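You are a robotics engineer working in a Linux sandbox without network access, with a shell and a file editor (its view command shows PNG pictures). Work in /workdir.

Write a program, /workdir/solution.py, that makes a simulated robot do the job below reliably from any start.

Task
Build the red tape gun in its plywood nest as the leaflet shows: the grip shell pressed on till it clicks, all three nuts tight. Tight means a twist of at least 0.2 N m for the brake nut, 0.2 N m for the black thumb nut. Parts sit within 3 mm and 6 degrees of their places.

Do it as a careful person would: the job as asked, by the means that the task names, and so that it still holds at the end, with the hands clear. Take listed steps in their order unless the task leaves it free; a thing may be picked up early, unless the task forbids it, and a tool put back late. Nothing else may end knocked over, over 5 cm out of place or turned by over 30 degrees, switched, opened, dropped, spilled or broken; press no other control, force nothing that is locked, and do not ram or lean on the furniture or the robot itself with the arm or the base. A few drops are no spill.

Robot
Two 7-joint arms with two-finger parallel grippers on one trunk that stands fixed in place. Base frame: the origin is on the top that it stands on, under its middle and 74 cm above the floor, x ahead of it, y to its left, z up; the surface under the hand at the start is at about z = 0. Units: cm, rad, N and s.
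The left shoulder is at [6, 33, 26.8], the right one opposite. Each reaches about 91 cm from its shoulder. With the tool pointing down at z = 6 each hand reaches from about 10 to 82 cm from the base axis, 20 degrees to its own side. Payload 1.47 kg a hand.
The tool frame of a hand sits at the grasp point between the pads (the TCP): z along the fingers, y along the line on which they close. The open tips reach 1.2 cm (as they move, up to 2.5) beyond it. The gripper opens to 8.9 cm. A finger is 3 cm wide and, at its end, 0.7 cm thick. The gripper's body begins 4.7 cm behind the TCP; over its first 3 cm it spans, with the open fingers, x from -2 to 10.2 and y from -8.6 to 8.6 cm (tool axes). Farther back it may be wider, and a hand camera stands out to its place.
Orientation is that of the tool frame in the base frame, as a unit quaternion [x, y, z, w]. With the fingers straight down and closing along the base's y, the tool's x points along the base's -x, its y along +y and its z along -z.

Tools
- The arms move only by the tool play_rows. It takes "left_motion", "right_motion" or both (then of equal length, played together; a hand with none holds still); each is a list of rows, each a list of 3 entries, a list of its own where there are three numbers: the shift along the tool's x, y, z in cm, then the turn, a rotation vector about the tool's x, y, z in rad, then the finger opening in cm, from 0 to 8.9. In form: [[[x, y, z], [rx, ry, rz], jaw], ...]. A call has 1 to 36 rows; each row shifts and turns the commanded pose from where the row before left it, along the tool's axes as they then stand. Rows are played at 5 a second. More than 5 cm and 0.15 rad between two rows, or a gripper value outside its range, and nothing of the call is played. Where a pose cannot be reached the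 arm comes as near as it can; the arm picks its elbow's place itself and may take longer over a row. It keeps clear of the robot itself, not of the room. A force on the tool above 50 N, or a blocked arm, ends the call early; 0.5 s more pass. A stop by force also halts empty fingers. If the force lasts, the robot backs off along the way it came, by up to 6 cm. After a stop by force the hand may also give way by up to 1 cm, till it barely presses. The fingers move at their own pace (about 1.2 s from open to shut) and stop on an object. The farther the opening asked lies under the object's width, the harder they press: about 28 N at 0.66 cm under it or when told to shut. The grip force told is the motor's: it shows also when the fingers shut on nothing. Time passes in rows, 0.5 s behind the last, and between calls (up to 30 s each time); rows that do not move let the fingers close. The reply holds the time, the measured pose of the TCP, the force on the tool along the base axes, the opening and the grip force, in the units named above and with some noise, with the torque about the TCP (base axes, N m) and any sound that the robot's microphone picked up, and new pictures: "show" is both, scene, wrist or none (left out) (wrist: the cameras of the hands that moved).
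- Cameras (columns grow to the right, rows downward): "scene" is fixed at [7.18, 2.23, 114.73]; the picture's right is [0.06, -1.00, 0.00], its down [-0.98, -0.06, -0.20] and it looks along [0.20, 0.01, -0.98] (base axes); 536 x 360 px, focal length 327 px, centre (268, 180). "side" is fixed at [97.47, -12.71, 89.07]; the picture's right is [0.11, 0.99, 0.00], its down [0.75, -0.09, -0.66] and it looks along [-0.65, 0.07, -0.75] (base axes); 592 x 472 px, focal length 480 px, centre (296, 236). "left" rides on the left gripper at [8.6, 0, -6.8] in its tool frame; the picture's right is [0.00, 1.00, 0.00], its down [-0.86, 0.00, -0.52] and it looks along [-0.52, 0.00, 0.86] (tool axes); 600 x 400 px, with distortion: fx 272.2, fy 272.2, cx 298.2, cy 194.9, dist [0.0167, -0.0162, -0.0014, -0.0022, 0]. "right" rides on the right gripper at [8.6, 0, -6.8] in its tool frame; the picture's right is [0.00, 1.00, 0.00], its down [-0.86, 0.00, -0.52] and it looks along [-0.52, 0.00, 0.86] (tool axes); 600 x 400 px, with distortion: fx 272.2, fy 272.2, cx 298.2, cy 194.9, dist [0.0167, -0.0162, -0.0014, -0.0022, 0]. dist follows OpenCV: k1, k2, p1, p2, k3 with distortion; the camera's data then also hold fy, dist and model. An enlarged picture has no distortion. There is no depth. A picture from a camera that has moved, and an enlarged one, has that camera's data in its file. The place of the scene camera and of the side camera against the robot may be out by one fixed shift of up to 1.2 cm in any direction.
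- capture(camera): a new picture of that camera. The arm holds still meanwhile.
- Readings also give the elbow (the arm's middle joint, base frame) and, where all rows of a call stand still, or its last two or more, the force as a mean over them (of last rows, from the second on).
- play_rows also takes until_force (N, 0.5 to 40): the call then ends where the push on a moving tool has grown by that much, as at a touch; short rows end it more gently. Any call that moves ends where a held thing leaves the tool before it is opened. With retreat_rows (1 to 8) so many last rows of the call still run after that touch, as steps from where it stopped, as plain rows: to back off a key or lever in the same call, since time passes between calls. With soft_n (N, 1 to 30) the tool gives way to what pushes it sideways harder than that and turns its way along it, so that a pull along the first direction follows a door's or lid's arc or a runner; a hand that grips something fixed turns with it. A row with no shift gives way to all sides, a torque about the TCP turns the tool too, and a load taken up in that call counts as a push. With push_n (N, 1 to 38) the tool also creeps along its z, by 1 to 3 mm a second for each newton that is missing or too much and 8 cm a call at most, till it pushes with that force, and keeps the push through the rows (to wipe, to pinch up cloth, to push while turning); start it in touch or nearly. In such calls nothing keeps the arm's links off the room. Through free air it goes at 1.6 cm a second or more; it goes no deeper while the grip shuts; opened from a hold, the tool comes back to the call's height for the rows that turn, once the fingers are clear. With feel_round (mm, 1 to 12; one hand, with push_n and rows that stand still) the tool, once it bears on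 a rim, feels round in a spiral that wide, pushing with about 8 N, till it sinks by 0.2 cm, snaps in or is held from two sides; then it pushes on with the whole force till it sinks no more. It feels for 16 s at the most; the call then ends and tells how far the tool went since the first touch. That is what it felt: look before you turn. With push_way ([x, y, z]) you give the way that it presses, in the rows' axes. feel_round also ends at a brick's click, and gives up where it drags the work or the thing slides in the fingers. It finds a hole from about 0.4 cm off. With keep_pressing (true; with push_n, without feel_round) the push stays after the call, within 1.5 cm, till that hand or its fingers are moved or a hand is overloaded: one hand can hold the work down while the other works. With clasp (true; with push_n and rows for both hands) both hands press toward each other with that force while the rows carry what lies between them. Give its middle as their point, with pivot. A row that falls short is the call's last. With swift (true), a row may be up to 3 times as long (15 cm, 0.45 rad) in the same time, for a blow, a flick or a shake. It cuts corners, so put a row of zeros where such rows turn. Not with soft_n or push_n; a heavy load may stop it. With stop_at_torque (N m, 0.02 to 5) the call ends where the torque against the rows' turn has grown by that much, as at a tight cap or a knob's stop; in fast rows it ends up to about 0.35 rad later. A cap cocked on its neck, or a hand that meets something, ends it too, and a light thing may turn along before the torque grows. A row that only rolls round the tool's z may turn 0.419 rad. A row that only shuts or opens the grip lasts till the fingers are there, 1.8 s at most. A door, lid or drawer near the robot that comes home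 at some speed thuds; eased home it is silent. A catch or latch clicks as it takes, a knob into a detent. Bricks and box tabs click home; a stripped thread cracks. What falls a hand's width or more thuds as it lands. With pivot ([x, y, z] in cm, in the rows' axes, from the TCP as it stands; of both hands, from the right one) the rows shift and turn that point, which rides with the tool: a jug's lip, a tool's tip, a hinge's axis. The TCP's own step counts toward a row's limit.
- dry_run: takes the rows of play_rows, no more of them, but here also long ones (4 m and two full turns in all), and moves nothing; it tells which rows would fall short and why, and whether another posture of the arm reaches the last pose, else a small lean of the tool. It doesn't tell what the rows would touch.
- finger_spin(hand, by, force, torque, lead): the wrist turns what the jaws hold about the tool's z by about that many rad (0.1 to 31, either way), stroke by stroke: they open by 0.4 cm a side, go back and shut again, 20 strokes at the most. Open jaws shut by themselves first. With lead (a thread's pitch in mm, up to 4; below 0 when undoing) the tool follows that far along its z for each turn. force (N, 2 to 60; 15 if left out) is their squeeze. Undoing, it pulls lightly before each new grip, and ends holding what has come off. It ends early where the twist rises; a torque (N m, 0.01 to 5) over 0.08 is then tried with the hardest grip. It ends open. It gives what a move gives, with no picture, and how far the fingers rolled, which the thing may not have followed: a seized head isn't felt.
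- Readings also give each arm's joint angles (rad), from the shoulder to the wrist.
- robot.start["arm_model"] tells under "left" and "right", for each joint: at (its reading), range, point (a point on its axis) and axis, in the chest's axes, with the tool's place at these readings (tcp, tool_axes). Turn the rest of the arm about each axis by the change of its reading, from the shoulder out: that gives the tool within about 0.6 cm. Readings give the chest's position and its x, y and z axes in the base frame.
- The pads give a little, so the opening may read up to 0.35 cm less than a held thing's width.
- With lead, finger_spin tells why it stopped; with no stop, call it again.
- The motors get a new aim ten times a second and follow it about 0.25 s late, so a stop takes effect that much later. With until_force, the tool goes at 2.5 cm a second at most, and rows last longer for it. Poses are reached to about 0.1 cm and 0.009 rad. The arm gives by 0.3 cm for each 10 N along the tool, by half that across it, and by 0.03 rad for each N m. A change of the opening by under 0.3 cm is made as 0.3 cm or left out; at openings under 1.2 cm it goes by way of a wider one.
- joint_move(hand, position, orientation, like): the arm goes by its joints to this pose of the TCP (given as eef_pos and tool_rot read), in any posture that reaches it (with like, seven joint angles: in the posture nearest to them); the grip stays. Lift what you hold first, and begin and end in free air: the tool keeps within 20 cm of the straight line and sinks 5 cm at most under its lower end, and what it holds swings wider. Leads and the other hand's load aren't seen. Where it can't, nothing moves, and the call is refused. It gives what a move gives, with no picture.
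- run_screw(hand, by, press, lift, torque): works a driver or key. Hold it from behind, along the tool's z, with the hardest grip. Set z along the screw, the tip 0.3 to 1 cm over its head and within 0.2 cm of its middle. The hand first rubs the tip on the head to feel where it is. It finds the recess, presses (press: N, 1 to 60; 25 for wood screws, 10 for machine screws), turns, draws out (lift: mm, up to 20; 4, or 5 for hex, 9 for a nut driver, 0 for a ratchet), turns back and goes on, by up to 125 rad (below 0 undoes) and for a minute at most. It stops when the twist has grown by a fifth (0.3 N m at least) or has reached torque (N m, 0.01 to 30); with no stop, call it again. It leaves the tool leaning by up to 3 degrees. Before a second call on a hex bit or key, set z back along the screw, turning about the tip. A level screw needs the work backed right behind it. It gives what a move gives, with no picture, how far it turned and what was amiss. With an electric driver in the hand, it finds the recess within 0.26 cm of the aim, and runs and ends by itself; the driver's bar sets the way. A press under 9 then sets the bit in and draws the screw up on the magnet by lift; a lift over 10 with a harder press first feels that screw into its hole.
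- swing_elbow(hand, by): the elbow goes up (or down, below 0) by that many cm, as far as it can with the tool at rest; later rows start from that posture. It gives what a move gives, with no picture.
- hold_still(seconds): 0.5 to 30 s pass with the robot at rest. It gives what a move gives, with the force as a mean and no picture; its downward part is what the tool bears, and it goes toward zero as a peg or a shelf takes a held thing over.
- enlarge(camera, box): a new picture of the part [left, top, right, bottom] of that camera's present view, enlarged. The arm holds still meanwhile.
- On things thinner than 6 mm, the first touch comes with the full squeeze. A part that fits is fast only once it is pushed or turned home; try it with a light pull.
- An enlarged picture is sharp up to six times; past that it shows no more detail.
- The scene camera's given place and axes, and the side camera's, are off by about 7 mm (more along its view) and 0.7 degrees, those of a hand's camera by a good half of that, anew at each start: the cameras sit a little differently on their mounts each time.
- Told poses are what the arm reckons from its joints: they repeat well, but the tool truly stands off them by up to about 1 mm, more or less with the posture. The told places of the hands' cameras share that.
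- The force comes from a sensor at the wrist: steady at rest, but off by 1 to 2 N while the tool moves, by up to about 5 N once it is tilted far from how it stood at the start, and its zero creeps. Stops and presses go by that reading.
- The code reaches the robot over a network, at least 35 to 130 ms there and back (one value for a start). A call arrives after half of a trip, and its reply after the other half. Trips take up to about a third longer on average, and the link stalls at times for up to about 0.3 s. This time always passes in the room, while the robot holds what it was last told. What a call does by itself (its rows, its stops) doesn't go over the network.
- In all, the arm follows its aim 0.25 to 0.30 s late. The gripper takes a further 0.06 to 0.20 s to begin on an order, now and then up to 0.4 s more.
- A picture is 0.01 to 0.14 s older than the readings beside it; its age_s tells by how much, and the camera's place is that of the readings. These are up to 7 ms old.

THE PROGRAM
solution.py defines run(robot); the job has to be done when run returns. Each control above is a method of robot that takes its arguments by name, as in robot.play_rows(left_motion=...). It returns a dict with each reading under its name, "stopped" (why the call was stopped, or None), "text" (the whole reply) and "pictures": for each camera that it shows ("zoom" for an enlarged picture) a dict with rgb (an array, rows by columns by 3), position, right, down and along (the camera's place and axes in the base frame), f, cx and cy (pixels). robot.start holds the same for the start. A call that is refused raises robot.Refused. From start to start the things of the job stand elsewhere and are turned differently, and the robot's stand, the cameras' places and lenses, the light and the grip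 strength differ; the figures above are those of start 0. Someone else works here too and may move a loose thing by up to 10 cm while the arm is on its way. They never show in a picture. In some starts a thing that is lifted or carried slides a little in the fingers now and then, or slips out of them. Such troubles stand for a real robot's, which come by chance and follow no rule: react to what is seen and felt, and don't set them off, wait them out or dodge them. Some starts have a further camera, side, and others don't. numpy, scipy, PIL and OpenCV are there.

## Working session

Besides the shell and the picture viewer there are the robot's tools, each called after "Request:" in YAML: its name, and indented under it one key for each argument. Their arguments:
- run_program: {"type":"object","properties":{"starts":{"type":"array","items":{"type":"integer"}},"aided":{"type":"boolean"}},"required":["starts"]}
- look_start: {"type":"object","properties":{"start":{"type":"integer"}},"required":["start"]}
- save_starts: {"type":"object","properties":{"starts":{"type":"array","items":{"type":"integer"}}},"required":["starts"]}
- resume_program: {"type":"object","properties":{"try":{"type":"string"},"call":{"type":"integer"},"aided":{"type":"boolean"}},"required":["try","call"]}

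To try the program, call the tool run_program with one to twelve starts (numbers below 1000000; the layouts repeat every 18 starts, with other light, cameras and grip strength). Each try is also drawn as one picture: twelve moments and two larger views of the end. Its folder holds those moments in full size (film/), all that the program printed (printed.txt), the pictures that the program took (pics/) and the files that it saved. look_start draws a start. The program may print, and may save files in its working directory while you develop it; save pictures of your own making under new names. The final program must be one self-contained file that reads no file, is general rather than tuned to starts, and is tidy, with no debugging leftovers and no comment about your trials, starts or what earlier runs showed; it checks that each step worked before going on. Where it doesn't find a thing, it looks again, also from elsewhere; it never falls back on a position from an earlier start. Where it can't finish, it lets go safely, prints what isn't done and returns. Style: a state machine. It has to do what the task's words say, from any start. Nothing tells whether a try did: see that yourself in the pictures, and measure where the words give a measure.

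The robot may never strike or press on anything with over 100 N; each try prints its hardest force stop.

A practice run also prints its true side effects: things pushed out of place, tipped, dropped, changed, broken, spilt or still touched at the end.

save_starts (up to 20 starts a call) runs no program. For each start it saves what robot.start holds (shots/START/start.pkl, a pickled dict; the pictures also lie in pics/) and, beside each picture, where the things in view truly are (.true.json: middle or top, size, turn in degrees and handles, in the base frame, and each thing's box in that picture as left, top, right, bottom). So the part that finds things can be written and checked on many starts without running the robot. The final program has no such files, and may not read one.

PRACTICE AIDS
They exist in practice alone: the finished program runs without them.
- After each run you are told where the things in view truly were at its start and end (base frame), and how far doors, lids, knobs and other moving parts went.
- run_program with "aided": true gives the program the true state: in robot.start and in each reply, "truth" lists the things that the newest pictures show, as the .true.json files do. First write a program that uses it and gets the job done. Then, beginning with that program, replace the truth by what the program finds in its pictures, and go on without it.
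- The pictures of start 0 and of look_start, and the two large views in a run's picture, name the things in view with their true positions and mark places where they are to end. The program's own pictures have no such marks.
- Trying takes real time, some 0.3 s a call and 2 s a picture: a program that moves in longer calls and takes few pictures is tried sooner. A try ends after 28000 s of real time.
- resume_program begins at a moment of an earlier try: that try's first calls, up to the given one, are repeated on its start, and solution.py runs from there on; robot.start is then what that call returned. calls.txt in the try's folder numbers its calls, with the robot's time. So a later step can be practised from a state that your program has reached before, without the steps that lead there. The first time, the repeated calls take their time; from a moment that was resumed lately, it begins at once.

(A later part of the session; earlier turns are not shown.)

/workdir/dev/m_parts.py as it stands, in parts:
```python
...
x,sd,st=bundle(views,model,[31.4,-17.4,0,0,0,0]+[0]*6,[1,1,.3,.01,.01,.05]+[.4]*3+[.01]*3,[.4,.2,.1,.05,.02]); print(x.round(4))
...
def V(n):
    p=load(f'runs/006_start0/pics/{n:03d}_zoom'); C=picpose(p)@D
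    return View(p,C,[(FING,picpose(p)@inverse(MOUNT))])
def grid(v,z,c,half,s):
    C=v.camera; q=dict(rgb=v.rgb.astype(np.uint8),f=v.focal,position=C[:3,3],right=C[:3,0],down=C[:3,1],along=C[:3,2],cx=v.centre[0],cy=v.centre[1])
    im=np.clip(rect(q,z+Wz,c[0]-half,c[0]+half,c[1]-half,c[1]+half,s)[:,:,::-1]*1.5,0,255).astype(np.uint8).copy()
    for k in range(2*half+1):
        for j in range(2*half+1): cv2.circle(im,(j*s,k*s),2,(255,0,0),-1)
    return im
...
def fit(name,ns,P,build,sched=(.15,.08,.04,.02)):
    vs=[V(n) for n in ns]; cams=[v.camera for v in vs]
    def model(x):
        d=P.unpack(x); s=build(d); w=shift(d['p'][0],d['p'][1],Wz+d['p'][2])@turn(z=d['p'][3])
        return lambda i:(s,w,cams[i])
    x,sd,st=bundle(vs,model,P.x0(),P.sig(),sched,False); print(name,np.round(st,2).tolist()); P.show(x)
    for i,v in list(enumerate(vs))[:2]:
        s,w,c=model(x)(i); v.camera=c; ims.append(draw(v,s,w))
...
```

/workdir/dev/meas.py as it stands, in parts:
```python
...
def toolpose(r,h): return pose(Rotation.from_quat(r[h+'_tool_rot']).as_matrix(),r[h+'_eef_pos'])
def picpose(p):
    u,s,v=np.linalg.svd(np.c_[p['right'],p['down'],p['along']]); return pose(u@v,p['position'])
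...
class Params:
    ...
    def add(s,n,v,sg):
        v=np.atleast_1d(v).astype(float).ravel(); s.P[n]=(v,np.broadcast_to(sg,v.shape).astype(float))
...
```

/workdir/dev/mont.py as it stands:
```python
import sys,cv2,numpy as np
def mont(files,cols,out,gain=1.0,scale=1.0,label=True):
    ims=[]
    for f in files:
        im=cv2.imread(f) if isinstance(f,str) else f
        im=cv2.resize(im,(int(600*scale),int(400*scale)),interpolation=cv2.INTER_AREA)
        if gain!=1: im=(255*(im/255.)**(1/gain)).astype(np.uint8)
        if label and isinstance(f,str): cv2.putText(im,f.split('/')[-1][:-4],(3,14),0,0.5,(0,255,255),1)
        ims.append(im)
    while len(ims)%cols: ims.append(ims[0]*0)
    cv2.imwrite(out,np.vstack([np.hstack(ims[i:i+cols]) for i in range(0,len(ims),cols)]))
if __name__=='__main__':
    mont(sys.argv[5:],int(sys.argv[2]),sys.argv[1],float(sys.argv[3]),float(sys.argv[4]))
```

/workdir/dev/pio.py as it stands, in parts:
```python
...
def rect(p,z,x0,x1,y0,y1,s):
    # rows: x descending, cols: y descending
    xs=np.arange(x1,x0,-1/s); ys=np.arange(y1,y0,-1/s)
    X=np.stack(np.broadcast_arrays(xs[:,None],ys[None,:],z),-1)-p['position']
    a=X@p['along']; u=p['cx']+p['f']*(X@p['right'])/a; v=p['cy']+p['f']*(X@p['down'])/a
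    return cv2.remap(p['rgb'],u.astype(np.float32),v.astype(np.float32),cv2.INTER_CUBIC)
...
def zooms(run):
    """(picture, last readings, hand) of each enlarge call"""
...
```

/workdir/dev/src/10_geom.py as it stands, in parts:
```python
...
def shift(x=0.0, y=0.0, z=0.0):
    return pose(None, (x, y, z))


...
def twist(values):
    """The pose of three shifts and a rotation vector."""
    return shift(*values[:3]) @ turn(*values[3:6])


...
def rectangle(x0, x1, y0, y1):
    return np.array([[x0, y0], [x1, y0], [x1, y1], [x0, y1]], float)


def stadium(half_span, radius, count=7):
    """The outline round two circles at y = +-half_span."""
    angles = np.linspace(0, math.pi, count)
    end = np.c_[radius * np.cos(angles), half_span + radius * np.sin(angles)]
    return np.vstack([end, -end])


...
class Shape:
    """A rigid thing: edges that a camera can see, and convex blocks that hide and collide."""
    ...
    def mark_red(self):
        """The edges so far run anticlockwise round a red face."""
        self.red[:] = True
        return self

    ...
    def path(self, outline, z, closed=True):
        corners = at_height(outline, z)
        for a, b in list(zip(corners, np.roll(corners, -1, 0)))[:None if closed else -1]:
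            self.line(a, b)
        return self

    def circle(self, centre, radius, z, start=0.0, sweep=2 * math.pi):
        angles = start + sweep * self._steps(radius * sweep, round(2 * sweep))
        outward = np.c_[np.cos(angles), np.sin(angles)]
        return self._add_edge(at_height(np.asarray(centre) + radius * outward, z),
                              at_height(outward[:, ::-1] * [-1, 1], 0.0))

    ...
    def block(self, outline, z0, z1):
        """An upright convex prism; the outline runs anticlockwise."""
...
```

View /workdir/pics/m.png

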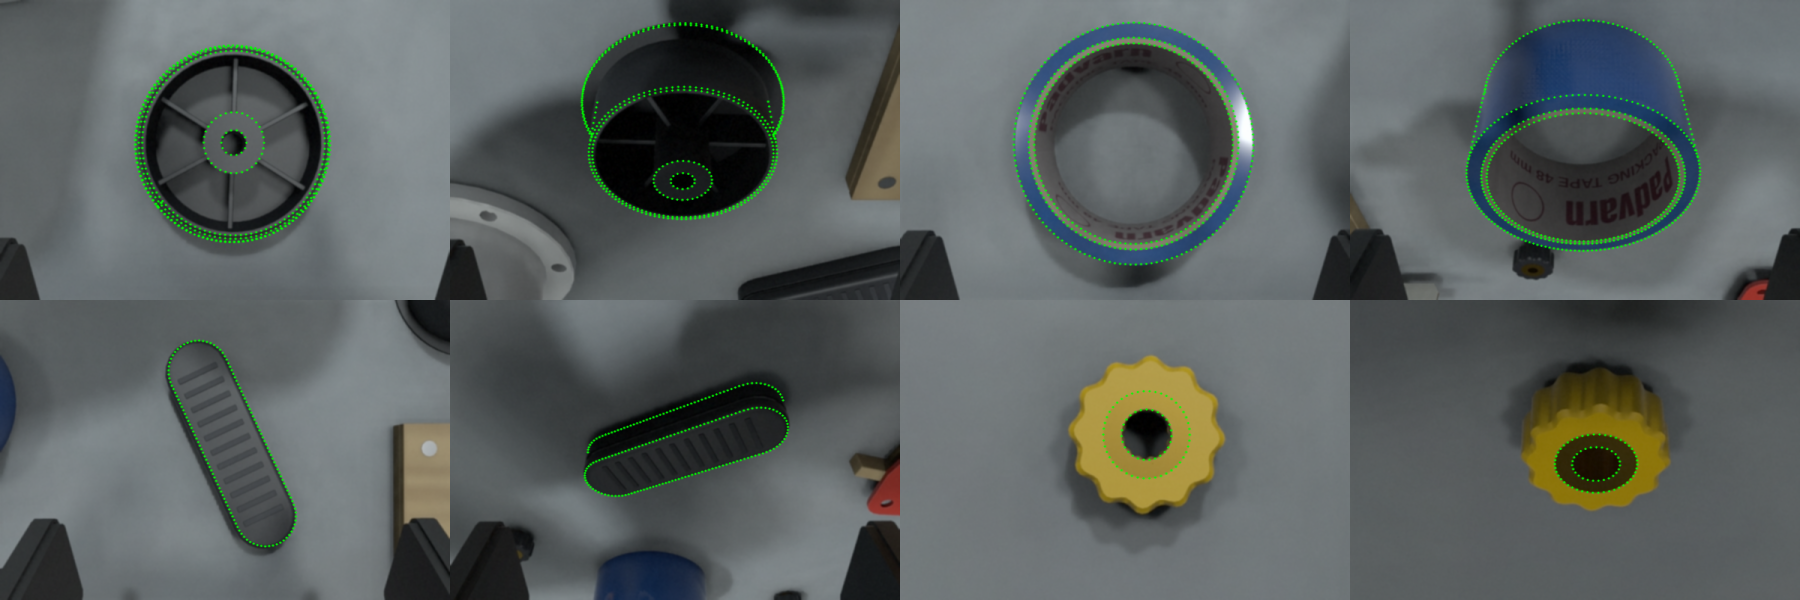

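View /workdir/pics/m2.png

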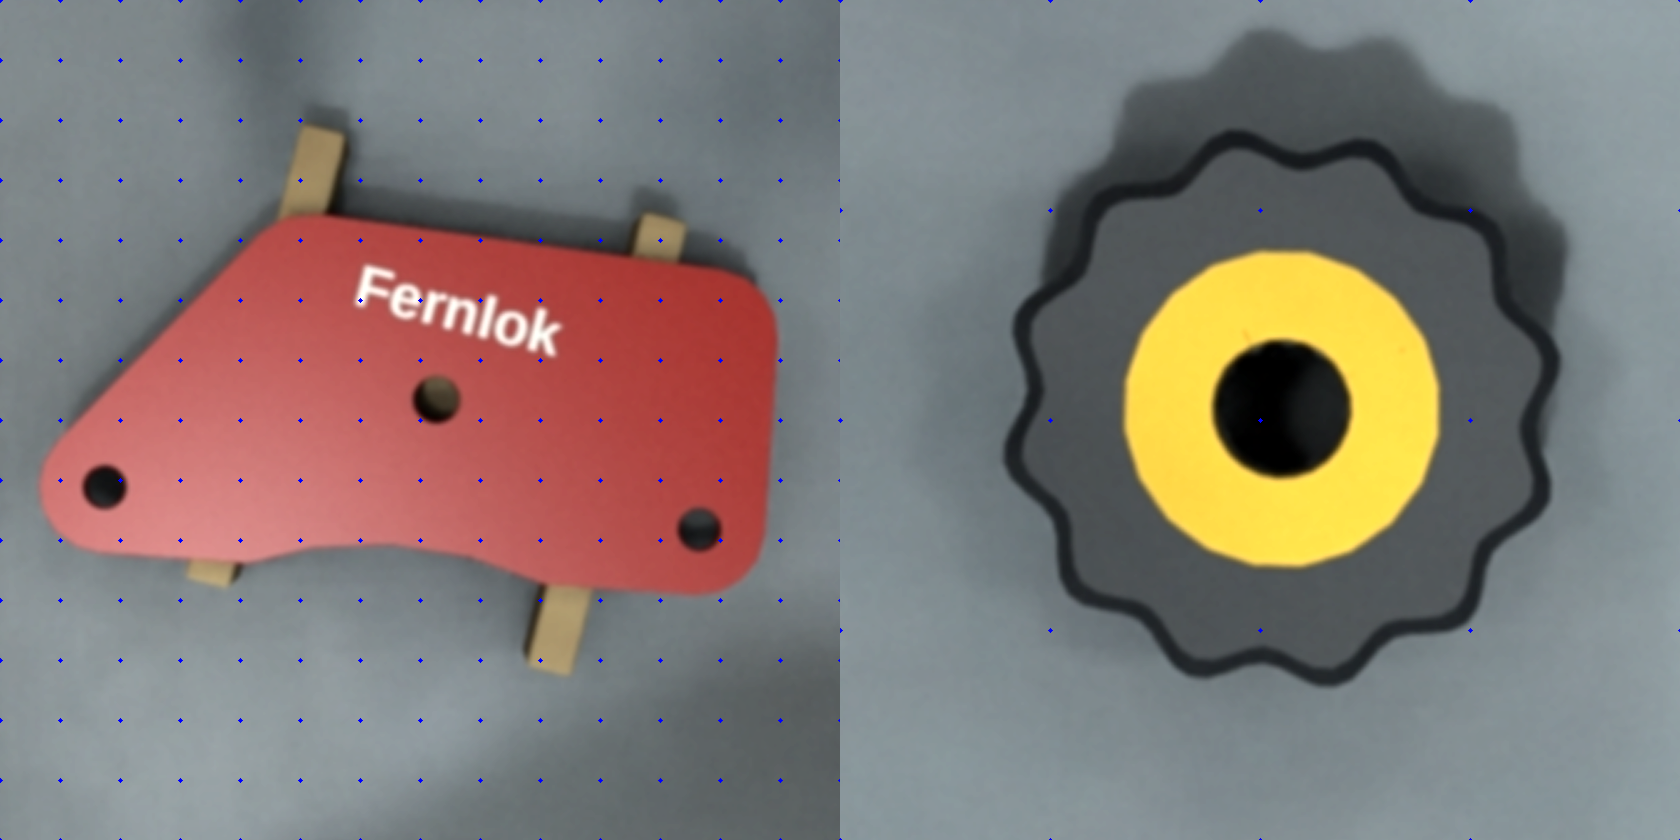

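```bash
cd /workdir
cat > dev/m_p2.py <<'E'
from m_parts import *
v=V(31); im=grid(v,1.5,(42,-35.4),7,60)[:,:,::-1].astype(float)
red=((im[...,0]-im[...,1])>0.3*im[...,0]).astype(np.uint8); red=cv2.morphologyEx(red,cv2.MORPH_CLOSE,np.ones((7,7)))
c=max(cv2.findContours(red,cv2.RETR_EXTERNAL,cv2.CHAIN_APPROX_NONE)[0],key=len); c=cv2.approxPolyDP(c,2.2,True)[:,0]
tob=lambda p:np.c_[-np.asarray(p)[:,1],-np.asarray(p)[:,0]]/60+[49,-28.4]
H=tob([(104,486),(436,399),(699,529)]); Fh=np.array([(6.4,6.2),(9.2,1.2),(8.2,-3.6)])
M,_=cv2.estimateAffinePartial2D(H,Fh); print(np.hypot(*M[0,:2]))
O=tob(c)@M[:,:2].T+M[:,2]
if cv2.contourArea(O.astype(np.float32),True)<0: O=O[::-1]
O-=[9.2,1.2]; Fh=Fh-[9.2,1.2]
print('rest',(tob([(303,123),(346,134),(233,587),(187,575),(641,212),(686,222),(572,675),(527,664)])@M[:,:2].T+M[:,2]-[9.2,1.2]).round(2).tolist())
P=Params(); P.add('p',[*H[1],0,-math.atan2(M[1,0],M[0,0])],[.3,.3,0.1,0.05]); P.add('O',O,.03); P.add('r',[.36,.39,.36],.05)
def b(d):
    s=Shape(.1513).path(d['O'].reshape(-1,2),1.5).mark_red().block(rectangle(-1,1,-1,1),1.2,1.5)
    for h,r in zip(Fh,d['r']): s.circle(h,r,1.5)
    return s
fit('plate',(31,),P,b,(.04,.02))
Z=zooms('runs/009_start9'); DL=twist([0.6404,0.0124,-0.6732,0.0028,-0.0003,0.0105])
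def g2(p,C,z,x0,x1,y0,y1,s):
    q=dict(p,position=C[:3,3],right=C[:3,0],down=C[:3,1],along=C[:3,2],cx=p['cx']-.5,cy=p['cy']-.5)
    im=np.clip(rect(q,z,x0,x1,y0,y1,s)[:,:,::-1]*1.3,0,255).astype(np.uint8).copy()
    for k in range(x1-x0+1):
        for j in range(y1-y0+1): cv2.circle(im,(j*s,k*s),2 if (x1-k)%5 or (y1-j)%5 else 3,(0,0,255),-1)
    return im
a=g2(Z[66][0],picpose(Z[66][0])@DL,0.9,18,44,11,33,24)
Z=zooms('runs/008_start0'); out=[]
for i in (0,2,5):
    p,r,h=Z[i]; T=toolpose(r,'right'); C=shift(-T[0,3],-T[1,3],-T[2,3])@picpose(p)
    out.append(g2(p,C,1.5 if i<5 else 0,-13,13,-17,3,24))
cv2.imwrite('pics/m.png',np.hstack([x[:624] for x in [a]+out]))
E
python3 dev/m_p2.py | tail -8
```

```text
  6.90000e-03 -2.67400e-01  3.05400e-01  3.00900e-01  8.00000e-04
 -5.10000e-03 -3.20000e-03]
1.0021772480091087
rest [[3.9, 3.31], [3.91, 2.56], [-3.89, 2.49], [-3.89, 3.29], [3.88, -2.53], [3.91, -3.3], [-3.89, -3.36], [-3.9, -2.58]]
plate [[0.91, 0.19, 23.87]]
  p [42.333, -35.66, -0.049, -0.253]
  O [-3.007, 6.064, -3.369, 5.917, -3.678, 5.641, -3.846, 5.284, -3.871, 4.76, -3.494, 2.784, -3.52, 2.485, -3.439, 2.417, -2.923, 1.428, -2.518, 0.121, -2.396, -1.314, -2.506, -2.294, -2.592, -2.487, -2.479, -2.767, -2.113, -4.796, -1.949, -5.341, -1.553, -5.737, -1.204, -5.87, -0.788, -5.879, 2.387, -5.282, 2.689, -5.174, 3.008, -4.937, 3.258, -4.589, 3.318, -3.969, 3.137, -2.6, 3.199, -2.518, 3.096, -2.182, 2.644, 1.653, 2.599, 2.298, 2.657, 2.448, 2.538, 2.623, 2.382, 3.123, 1.91, 3.592, -1.692, 5.651, -2.469, 6.035, -2.68, 6.075]
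  r [0.36, 0.391, 0.359]
```

```bash
cd /workdir && ls && cat dev/src/10_geom.py dev/src/20_frame.py dev/src/30_view.py
```

```text
all_truth.txt
dev
pics
runs
shots
show.py
solution.py
start0
import math

import cv2
import numpy as np
from scipy.spatial.transform import Rotation

UP = np.array([0.0, 0.0, 1.0])


# ---------------------------------------------------------------- poses (4 x 4 matrices, cm)

def pose(rotation=None, position=(0.0, 0.0, 0.0)):
    result = np.eye(4)
    if rotation is not None:
        result[:3, :3] = rotation
    result[:3, 3] = position
    return result


def shift(x=0.0, y=0.0, z=0.0):
    return pose(None, (x, y, z))


def turn(x=0.0, y=0.0, z=0.0):
    return pose(cv2.Rodrigues(np.array([x, y, z], float))[0])


def twist(values):
    """The pose of three shifts and a rotation vector."""
    return shift(*values[:3]) @ turn(*values[3:6])


def inverse(a):
    return pose(a[:3, :3].T, -a[:3, :3].T @ a[:3, 3])


def place(a, points):
    return np.asarray(points, float) @ a[:3, :3].T + a[:3, 3]


def rotation_between(a, b):
    """The rotation vector from pose a to pose b, in a's axes."""
    return Rotation.from_matrix(a[:3, :3].T @ b[:3, :3]).as_rotvec()


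def angle_between(a, b):
    return float(np.linalg.norm(rotation_between(a, b)))


def distance(a, b):
    return float(np.linalg.norm(a[:3, 3] - b[:3, 3]))


def blend(a, b, share):
    turned = a @ turn(*(share * rotation_between(a, b)))
    return pose(turned[:3, :3], (1 - share) * a[:3, 3] + share * b[:3, 3])


def heading(a):
    return math.atan2(a[1, 0], a[0, 0])


def lean(a):
    """How far a pose's z is off the vertical."""
    return math.acos(min(1.0, max(-1.0, a[2, 2])))


def unit(vectors):
    vectors = np.asarray(vectors, float)
    return vectors / np.maximum(np.linalg.norm(vectors, axis=-1, keepdims=True), 1e-9)


def ring(centre, radius, count=16):
    angles = np.arange(count) * 2 * math.pi / count
    return np.asarray(centre, float) + radius * np.c_[np.cos(angles), np.sin(angles)]


def rectangle(x0, x1, y0, y1):
    return np.array([[x0, y0], [x1, y0], [x1, y1], [x0, y1]], float)


def stadium(half_span, radius, count=7):
    """The outline round two circles at y = +-half_span."""
    angles = np.linspace(0, math.pi, count)
    end = np.c_[radius * np.cos(angles), half_span + radius * np.sin(angles)]
    return np.vstack([end, -end])


def strip(a, b, width):
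    """The outline of a wall from a to b."""
    a, b = np.asarray(a, float), np.asarray(b, float)
    side = unit([a[1] - b[1], b[0] - a[0]]) * width / 2
    return np.array([a - side, b - side, b + side, a + side])


def at_height(outline, z):
    return np.c_[outline, np.full(len(outline), z)]


# ---------------------------------------------------------------- shapes

class Shape:
    """A rigid thing: edges that a camera can see, and convex blocks that hide and collide."""

    FACES = 20

    def __init__(self, spacing=0.25):
        self.spacing = spacing
        self.points = np.zeros((0, 3))
        self.tangents = np.zeros((0, 3))
        self.red = np.zeros(0, bool)
        self.rod_points = np.zeros((0, 4))
        self.planes = np.zeros((0, self.FACES, 4))
        self.corners = np.zeros((0, 3))

    def _add_edge(self, points, tangents):
        self.points = np.vstack([self.points, points])
        self.tangents = np.vstack([self.tangents, unit(tangents)])
        self.red = np.r_[self.red, np.zeros(len(points), bool)]
        return self

    def mark_red(self):
        """The edges so far run anticlockwise round a red face."""
        self.red[:] = True
        return self

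    def _steps(self, length, least=1):
        count = max(least, round(length / self.spacing))
        return (np.arange(count) + 0.5) / count

    def line(self, a, b):
        a, b = np.asarray(a, float), np.asarray(b, float)
        steps = self._steps(np.linalg.norm(b - a))[:, None]
        return self._add_edge(a + steps * (b - a), np.tile(b - a, (len(steps), 1)))

    def path(self, outline, z, closed=True):
        corners = at_height(outline, z)
        for a, b in list(zip(corners, np.roll(corners, -1, 0)))[:None if closed else -1]:
            self.line(a, b)
        return self

    def circle(self, centre, radius, z, start=0.0, sweep=2 * math.pi):
        angles = start + sweep * self._steps(radius * sweep, round(2 * sweep))
        outward = np.c_[np.cos(angles), np.sin(angles)]
        return self._add_edge(at_height(np.asarray(centre) + radius * outward, z),
                              at_height(outward[:, ::-1] * [-1, 1], 0.0))

    def rod(self, centre, radius, z0, z1):
        """The two sides of an upright cylinder, whose places depend on the viewer."""
        heights = z0 + (z1 - z0) * self._steps((z1 - z0) / 1.5)
        rows = [[*centre, z, side * radius] for z in heights for side in (-1, 1)]
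        self.rod_points = np.vstack([self.rod_points, rows])
        return self

    def block(self, outline, z0, z1):
        """An upright convex prism; the outline runs anticlockwise."""
        outline = np.asarray(outline, float)
        normals = unit((np.roll(outline, -1, 0) - outline)[:, ::-1] * [1, -1])
        sides = np.c_[normals, np.zeros(len(outline)), -(normals * outline).sum(1)]
        planes = np.vstack([sides, [0, 0, 1, -z1], [0, 0, -1, z0]])
        self.planes = np.concatenate([self.planes, np.resize(planes, (1, self.FACES, 4))])
        self.corners = np.vstack([self.corners, at_height(outline, z0), at_height(outline, z1)])
        return self

    def cylinder(self, centre, radius, z0, z1):
        self.circle(centre, radius, z0).circle(centre, radius, z1).rod(centre, radius, z0, z1)
        return self.block(ring(centre, radius), z0, z1)

    def edges(self, eye):
        """Edge points, tangents and red marks for a viewer at eye, hidden ones included."""
        axis, radius = self.rod_points[:, :3], self.rod_points[:, 3:]
        toward = (eye - axis) * [1, 1, 0]
        sine = np.clip(radius / np.maximum(np.linalg.norm(toward, axis=1, keepdims=True), 1e-6), -1, 1)
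        toward = unit(toward)
        sides = axis + radius * (sine * toward + np.sqrt(1 - sine ** 2) * np.cross(UP, toward))
        return (np.vstack([self.points, sides]), np.vstack([self.tangents, np.tile(UP, (len(sides), 1))]),
                np.r_[self.red, np.zeros(len(sides), bool)])

    def hides(self, points, eye, margin=-0.015):
        """Which points lie behind one of the blocks, grown by margin, as seen from eye."""
        normals, offsets = self.planes[..., :3], self.planes[..., 3:] - margin
        near = normals @ points.T + offsets
        change = near - (normals @ eye)[..., None] - offsets
        share = near / np.where(np.abs(change) < 1e-9, 1e-9, change)
        enter = np.where(change > -1e-9, share, 0.0).max(1)
        leave = np.where(change > -1e-9, 1.0, share).min(1)
        return (np.maximum(enter, 0.0) < np.minimum(leave, 1.0)).any(0)

    def gap(self, points):
        """For each point, no more than its distance from the blocks; negative inside."""
        return (self.planes[..., :3] @ points.T + self.planes[..., 3:]).max(1).min(0)


# ---------------------------------------------------------------- the frame and its nest
# The frame's axes: the origin is on the table under the spindle, y runs along the grip, z is up.

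FRAME_TOP = 1.2
NEST_TOP = 1.4
NEST_OUTLINE = rectangle(-4.97, 14.78, -8.88, 20.25)
GRIP_MIDDLE, GRIP_TOP = (1.2, 12.5), 2.6
SPINDLE, SPINDLE_TOP = (0.0, 0.0), 9.0
POSTS, POST_TOP = ((6.4, 6.2), (8.2, -3.6)), 7.9
ROLLER_PIN, ROLLER_PIN_TOP = (9.2, 1.2), 7.0
GUIDE_PINS, WIPER_PINS, THIN_PIN_TOP = ((8.4, 4.6), (10.6, 3.8)), ((10.8, -1.4), (11.4, -3.0)), 5.2
FRAME_OUTLINE = np.array([
    [2.09, -1.62], [6.33, -2.4], [6.86, -2.72], [7.22, -4.11], [7.64, -4.55], [8.26, -4.7], [11.69, -4.06],
    [12.26, -3.68], [12.51, -3.08], [11.7, 3.85], [11.52, 4.35], [11.01, 4.82], [7.46, 6.85], [6.81, 7.31],
    [3.02, 8.26]])


def frame_shape():
    shape = Shape(0.2)
    shape.path(FRAME_OUTLINE, FRAME_TOP, closed=False).line((-0.07, 7.09, FRAME_TOP), (-0.8, 2.53, FRAME_TOP))
    shape.circle(SPINDLE, 2.57, FRAME_TOP, 1.95, 3.55).mark_red()
    for a, b in zip(FRAME_OUTLINE[:-1], FRAME_OUTLINE[1:]):
        beside = 0.3 * unit([b[1] - a[1], a[0] - b[0]])
        shape.block(strip(a + beside, b + beside, 0.36), 1.0, NEST_TOP)
    shape.path(stadium(4.13, 1.57, 13) + GRIP_MIDDLE, GRIP_TOP)
    shape.block(stadium(4.1, 1.6) + GRIP_MIDDLE, FRAME_TOP, GRIP_TOP)
    for along in (-3.3, 3.3):
        stud = np.add(GRIP_MIDDLE, (0, along))
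        shape.circle(stud, 0.29, 3.48).block(ring(stud, 0.35, 8), GRIP_TOP, 3.4)
    pins = [(SPINDLE, 0.4, SPINDLE_TOP), (ROLLER_PIN, 0.3, ROLLER_PIN_TOP)]
    pins += [(post, 0.3, POST_TOP) for post in POSTS]
    pins += [(pin, 0.2, THIN_PIN_TOP) for pin in GUIDE_PINS + WIPER_PINS]
    for centre, radius, top in pins:
        shape.circle(centre, radius - 0.1, top).rod(centre, radius, FRAME_TOP + 0.2, top - 0.3)
        shape.block(ring(centre, radius, 8), FRAME_TOP, top - 0.1)
    return shape


def nest_shape():
    shape = Shape(0.5).path(NEST_OUTLINE, NEST_TOP - 0.02)
    for screw in ((9.0, -7.59), (-3.68, -7.59), (-3.68, 18.94)):
        shape.circle(screw, 0.39, NEST_TOP + 0.07)
    return shape.block(NEST_OUTLINE, 0.0, FRAME_TOP - 0.1)


# ---------------------------------------------------------------- pictures and edge fitting

REDNESS = np.array([1.0, -1.5, 0.5])


class View:
    """An undistorted picture, the pose of its camera and the things that stand in its way."""

    def __init__(self, picture, camera, blockers=()):
        self.camera = camera
        self.blockers = list(blockers)
        self.focal = picture["f"]
        self.centre = np.array([picture["cx"], picture["cy"]]) - 0.5
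        self.rgb = cv2.GaussianBlur(picture["rgb"].astype(np.float32), (0, 0), 0.9)
        sharp = self.rgb - 0.6 * cv2.GaussianBlur(self.rgb, (0, 0), 2.5)
        self.slope_u = cv2.Sobel(sharp, -1, 1, 0, scale=0.125)
        self.slope_v = cv2.Sobel(sharp, -1, 0, 1, scale=0.125)
        self.noise = max(0.2, float(np.median(np.linalg.norm(self.slope_u[::3, ::3], axis=2))))

    def project(self, points):
        local = place(inverse(self.camera), points)
        return self.centre + self.focal * local[..., :2] / np.maximum(local[..., 2:], 0.5)

    def pixels_per_cm(self, point):
        return self.focal / max(1.0, float(place(inverse(self.camera), point)[2]))

    def contains(self, pixels, border=3):
        height, width = self.rgb.shape[:2]
        return ((pixels >= border) & (pixels < [width - border, height - border])).all(-1)

    def sees(self, points, skip=None):
        """Which points are in the picture and not behind a blocker."""
        seen = self.contains(self.project(points))
        for shape, where in self.blockers:
            if shape is not skip and seen.any():
                back = inverse(where)
                seen[seen] = ~shape.hides(place(back, points[seen]), place(back, self.camera[:3, 3]))
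        return seen

    def visible_edges(self, shape, where, blocked=True):
        """The shape's edge points that show (own frame), their pixels, picture normals and red marks."""
        eye = place(inverse(where), self.camera[:3, 3])
        points, tangents, red = shape.edges(eye)
        keep = ~shape.hides(points, eye)
        if blocked:
            keep &= self.sees(place(where, points), skip=shape)
        points, tangents = points[keep], tangents[keep]
        pixels = self.project(place(where, points))
        along = unit(self.project(place(where, points + 0.01 * tangents)) - pixels)
        return points, pixels, along[:, ::-1] * [1, -1], red[keep]

    def sample(self, image, pixels):
        pixels = pixels.astype(np.float32)
        return cv2.remap(image, pixels[..., 0], pixels[..., 1], cv2.INTER_LINEAR,
                         borderMode=cv2.BORDER_REPLICATE)

    def edges_across(self, pixels, normals, red, reach, count=4):
        """The strongest picture edges along each normal: their offsets (px) and strengths (0 to 1)."""
        steps = np.arange(-math.ceil(reach) - 1, math.ceil(reach) + 2)
        line = pixels[:, None] + steps[:, None] * normals[:, None]
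        aside = 1.5 * (normals[:, ::-1] * [1, -1])[:, None]
        du, dv = (sum(self.sample(slope, line + k * aside) for k in (-1, 0, 1)) / 3
                  for slope in (self.slope_u, self.slope_v))
        nu, nv = normals[:, 0, None, None], normals[:, 1, None, None]
        rise = du * nu + dv * nv
        across = np.linalg.norm(rise, axis=2)
        level = across - np.linalg.norm(du * nv - dv * nu, axis=2)
        across[red] = level[red] = rise[red] @ REDNESS
        before, here, after = across[:, :-2], across[:, 1:-1], across[:, 2:]
        level = np.where((here >= before) & (here > after), level[:, 1:-1], 0.0)
        level = np.where(level > np.maximum(self.noise, 0.12 * level.max(1, keepdims=True)), level, 0.0)
        offsets = steps[1:-1] + 0.5 * (before - after) / np.minimum(before - 2 * here + after, -1e-6)
        best = np.argsort(-level, axis=1)[:, :count]
        level = np.take_along_axis(level, best, 1)
        offsets = np.where(level > 0, np.take_along_axis(offsets, best, 1), 1e3)
        return offsets, level ** 2 / (level ** 2 + (3 * self.noise) ** 2)


class Match:
    """A shape's edges paired with the picture edges near them in one view."""

    def __init__(self, view, shape, where, reach):
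        self.view = view
        self.points, self.pixels, self.normals, red = view.visible_edges(shape, where)
        self.scale = view.pixels_per_cm(place(where, shape.corners.mean(0)))
        if len(self.points):
            self.offsets, self.strengths = view.edges_across(self.pixels, self.normals, red,
                                                             max(3.0, reach * self.scale))

    def moved(self, where):
        """How far (px) each edge point has gone along its normal with the shape at where."""
        return ((self.view.project(place(where, self.points)) - self.pixels) * self.normals).sum(1)

    def errors(self, moved, blur):
        """The offset of the likeliest picture edge of each point, and how far it is trusted."""
        misses = self.offsets - moved[:, None]
        trust = self.strengths / (1 + (misses / max(1.0, blur * self.scale)) ** 2) ** 2
        best = trust.argmax(1)[:, None]
        return np.take_along_axis(misses, best, 1)[:, 0], np.take_along_axis(trust, best, 1)[:, 0]
```

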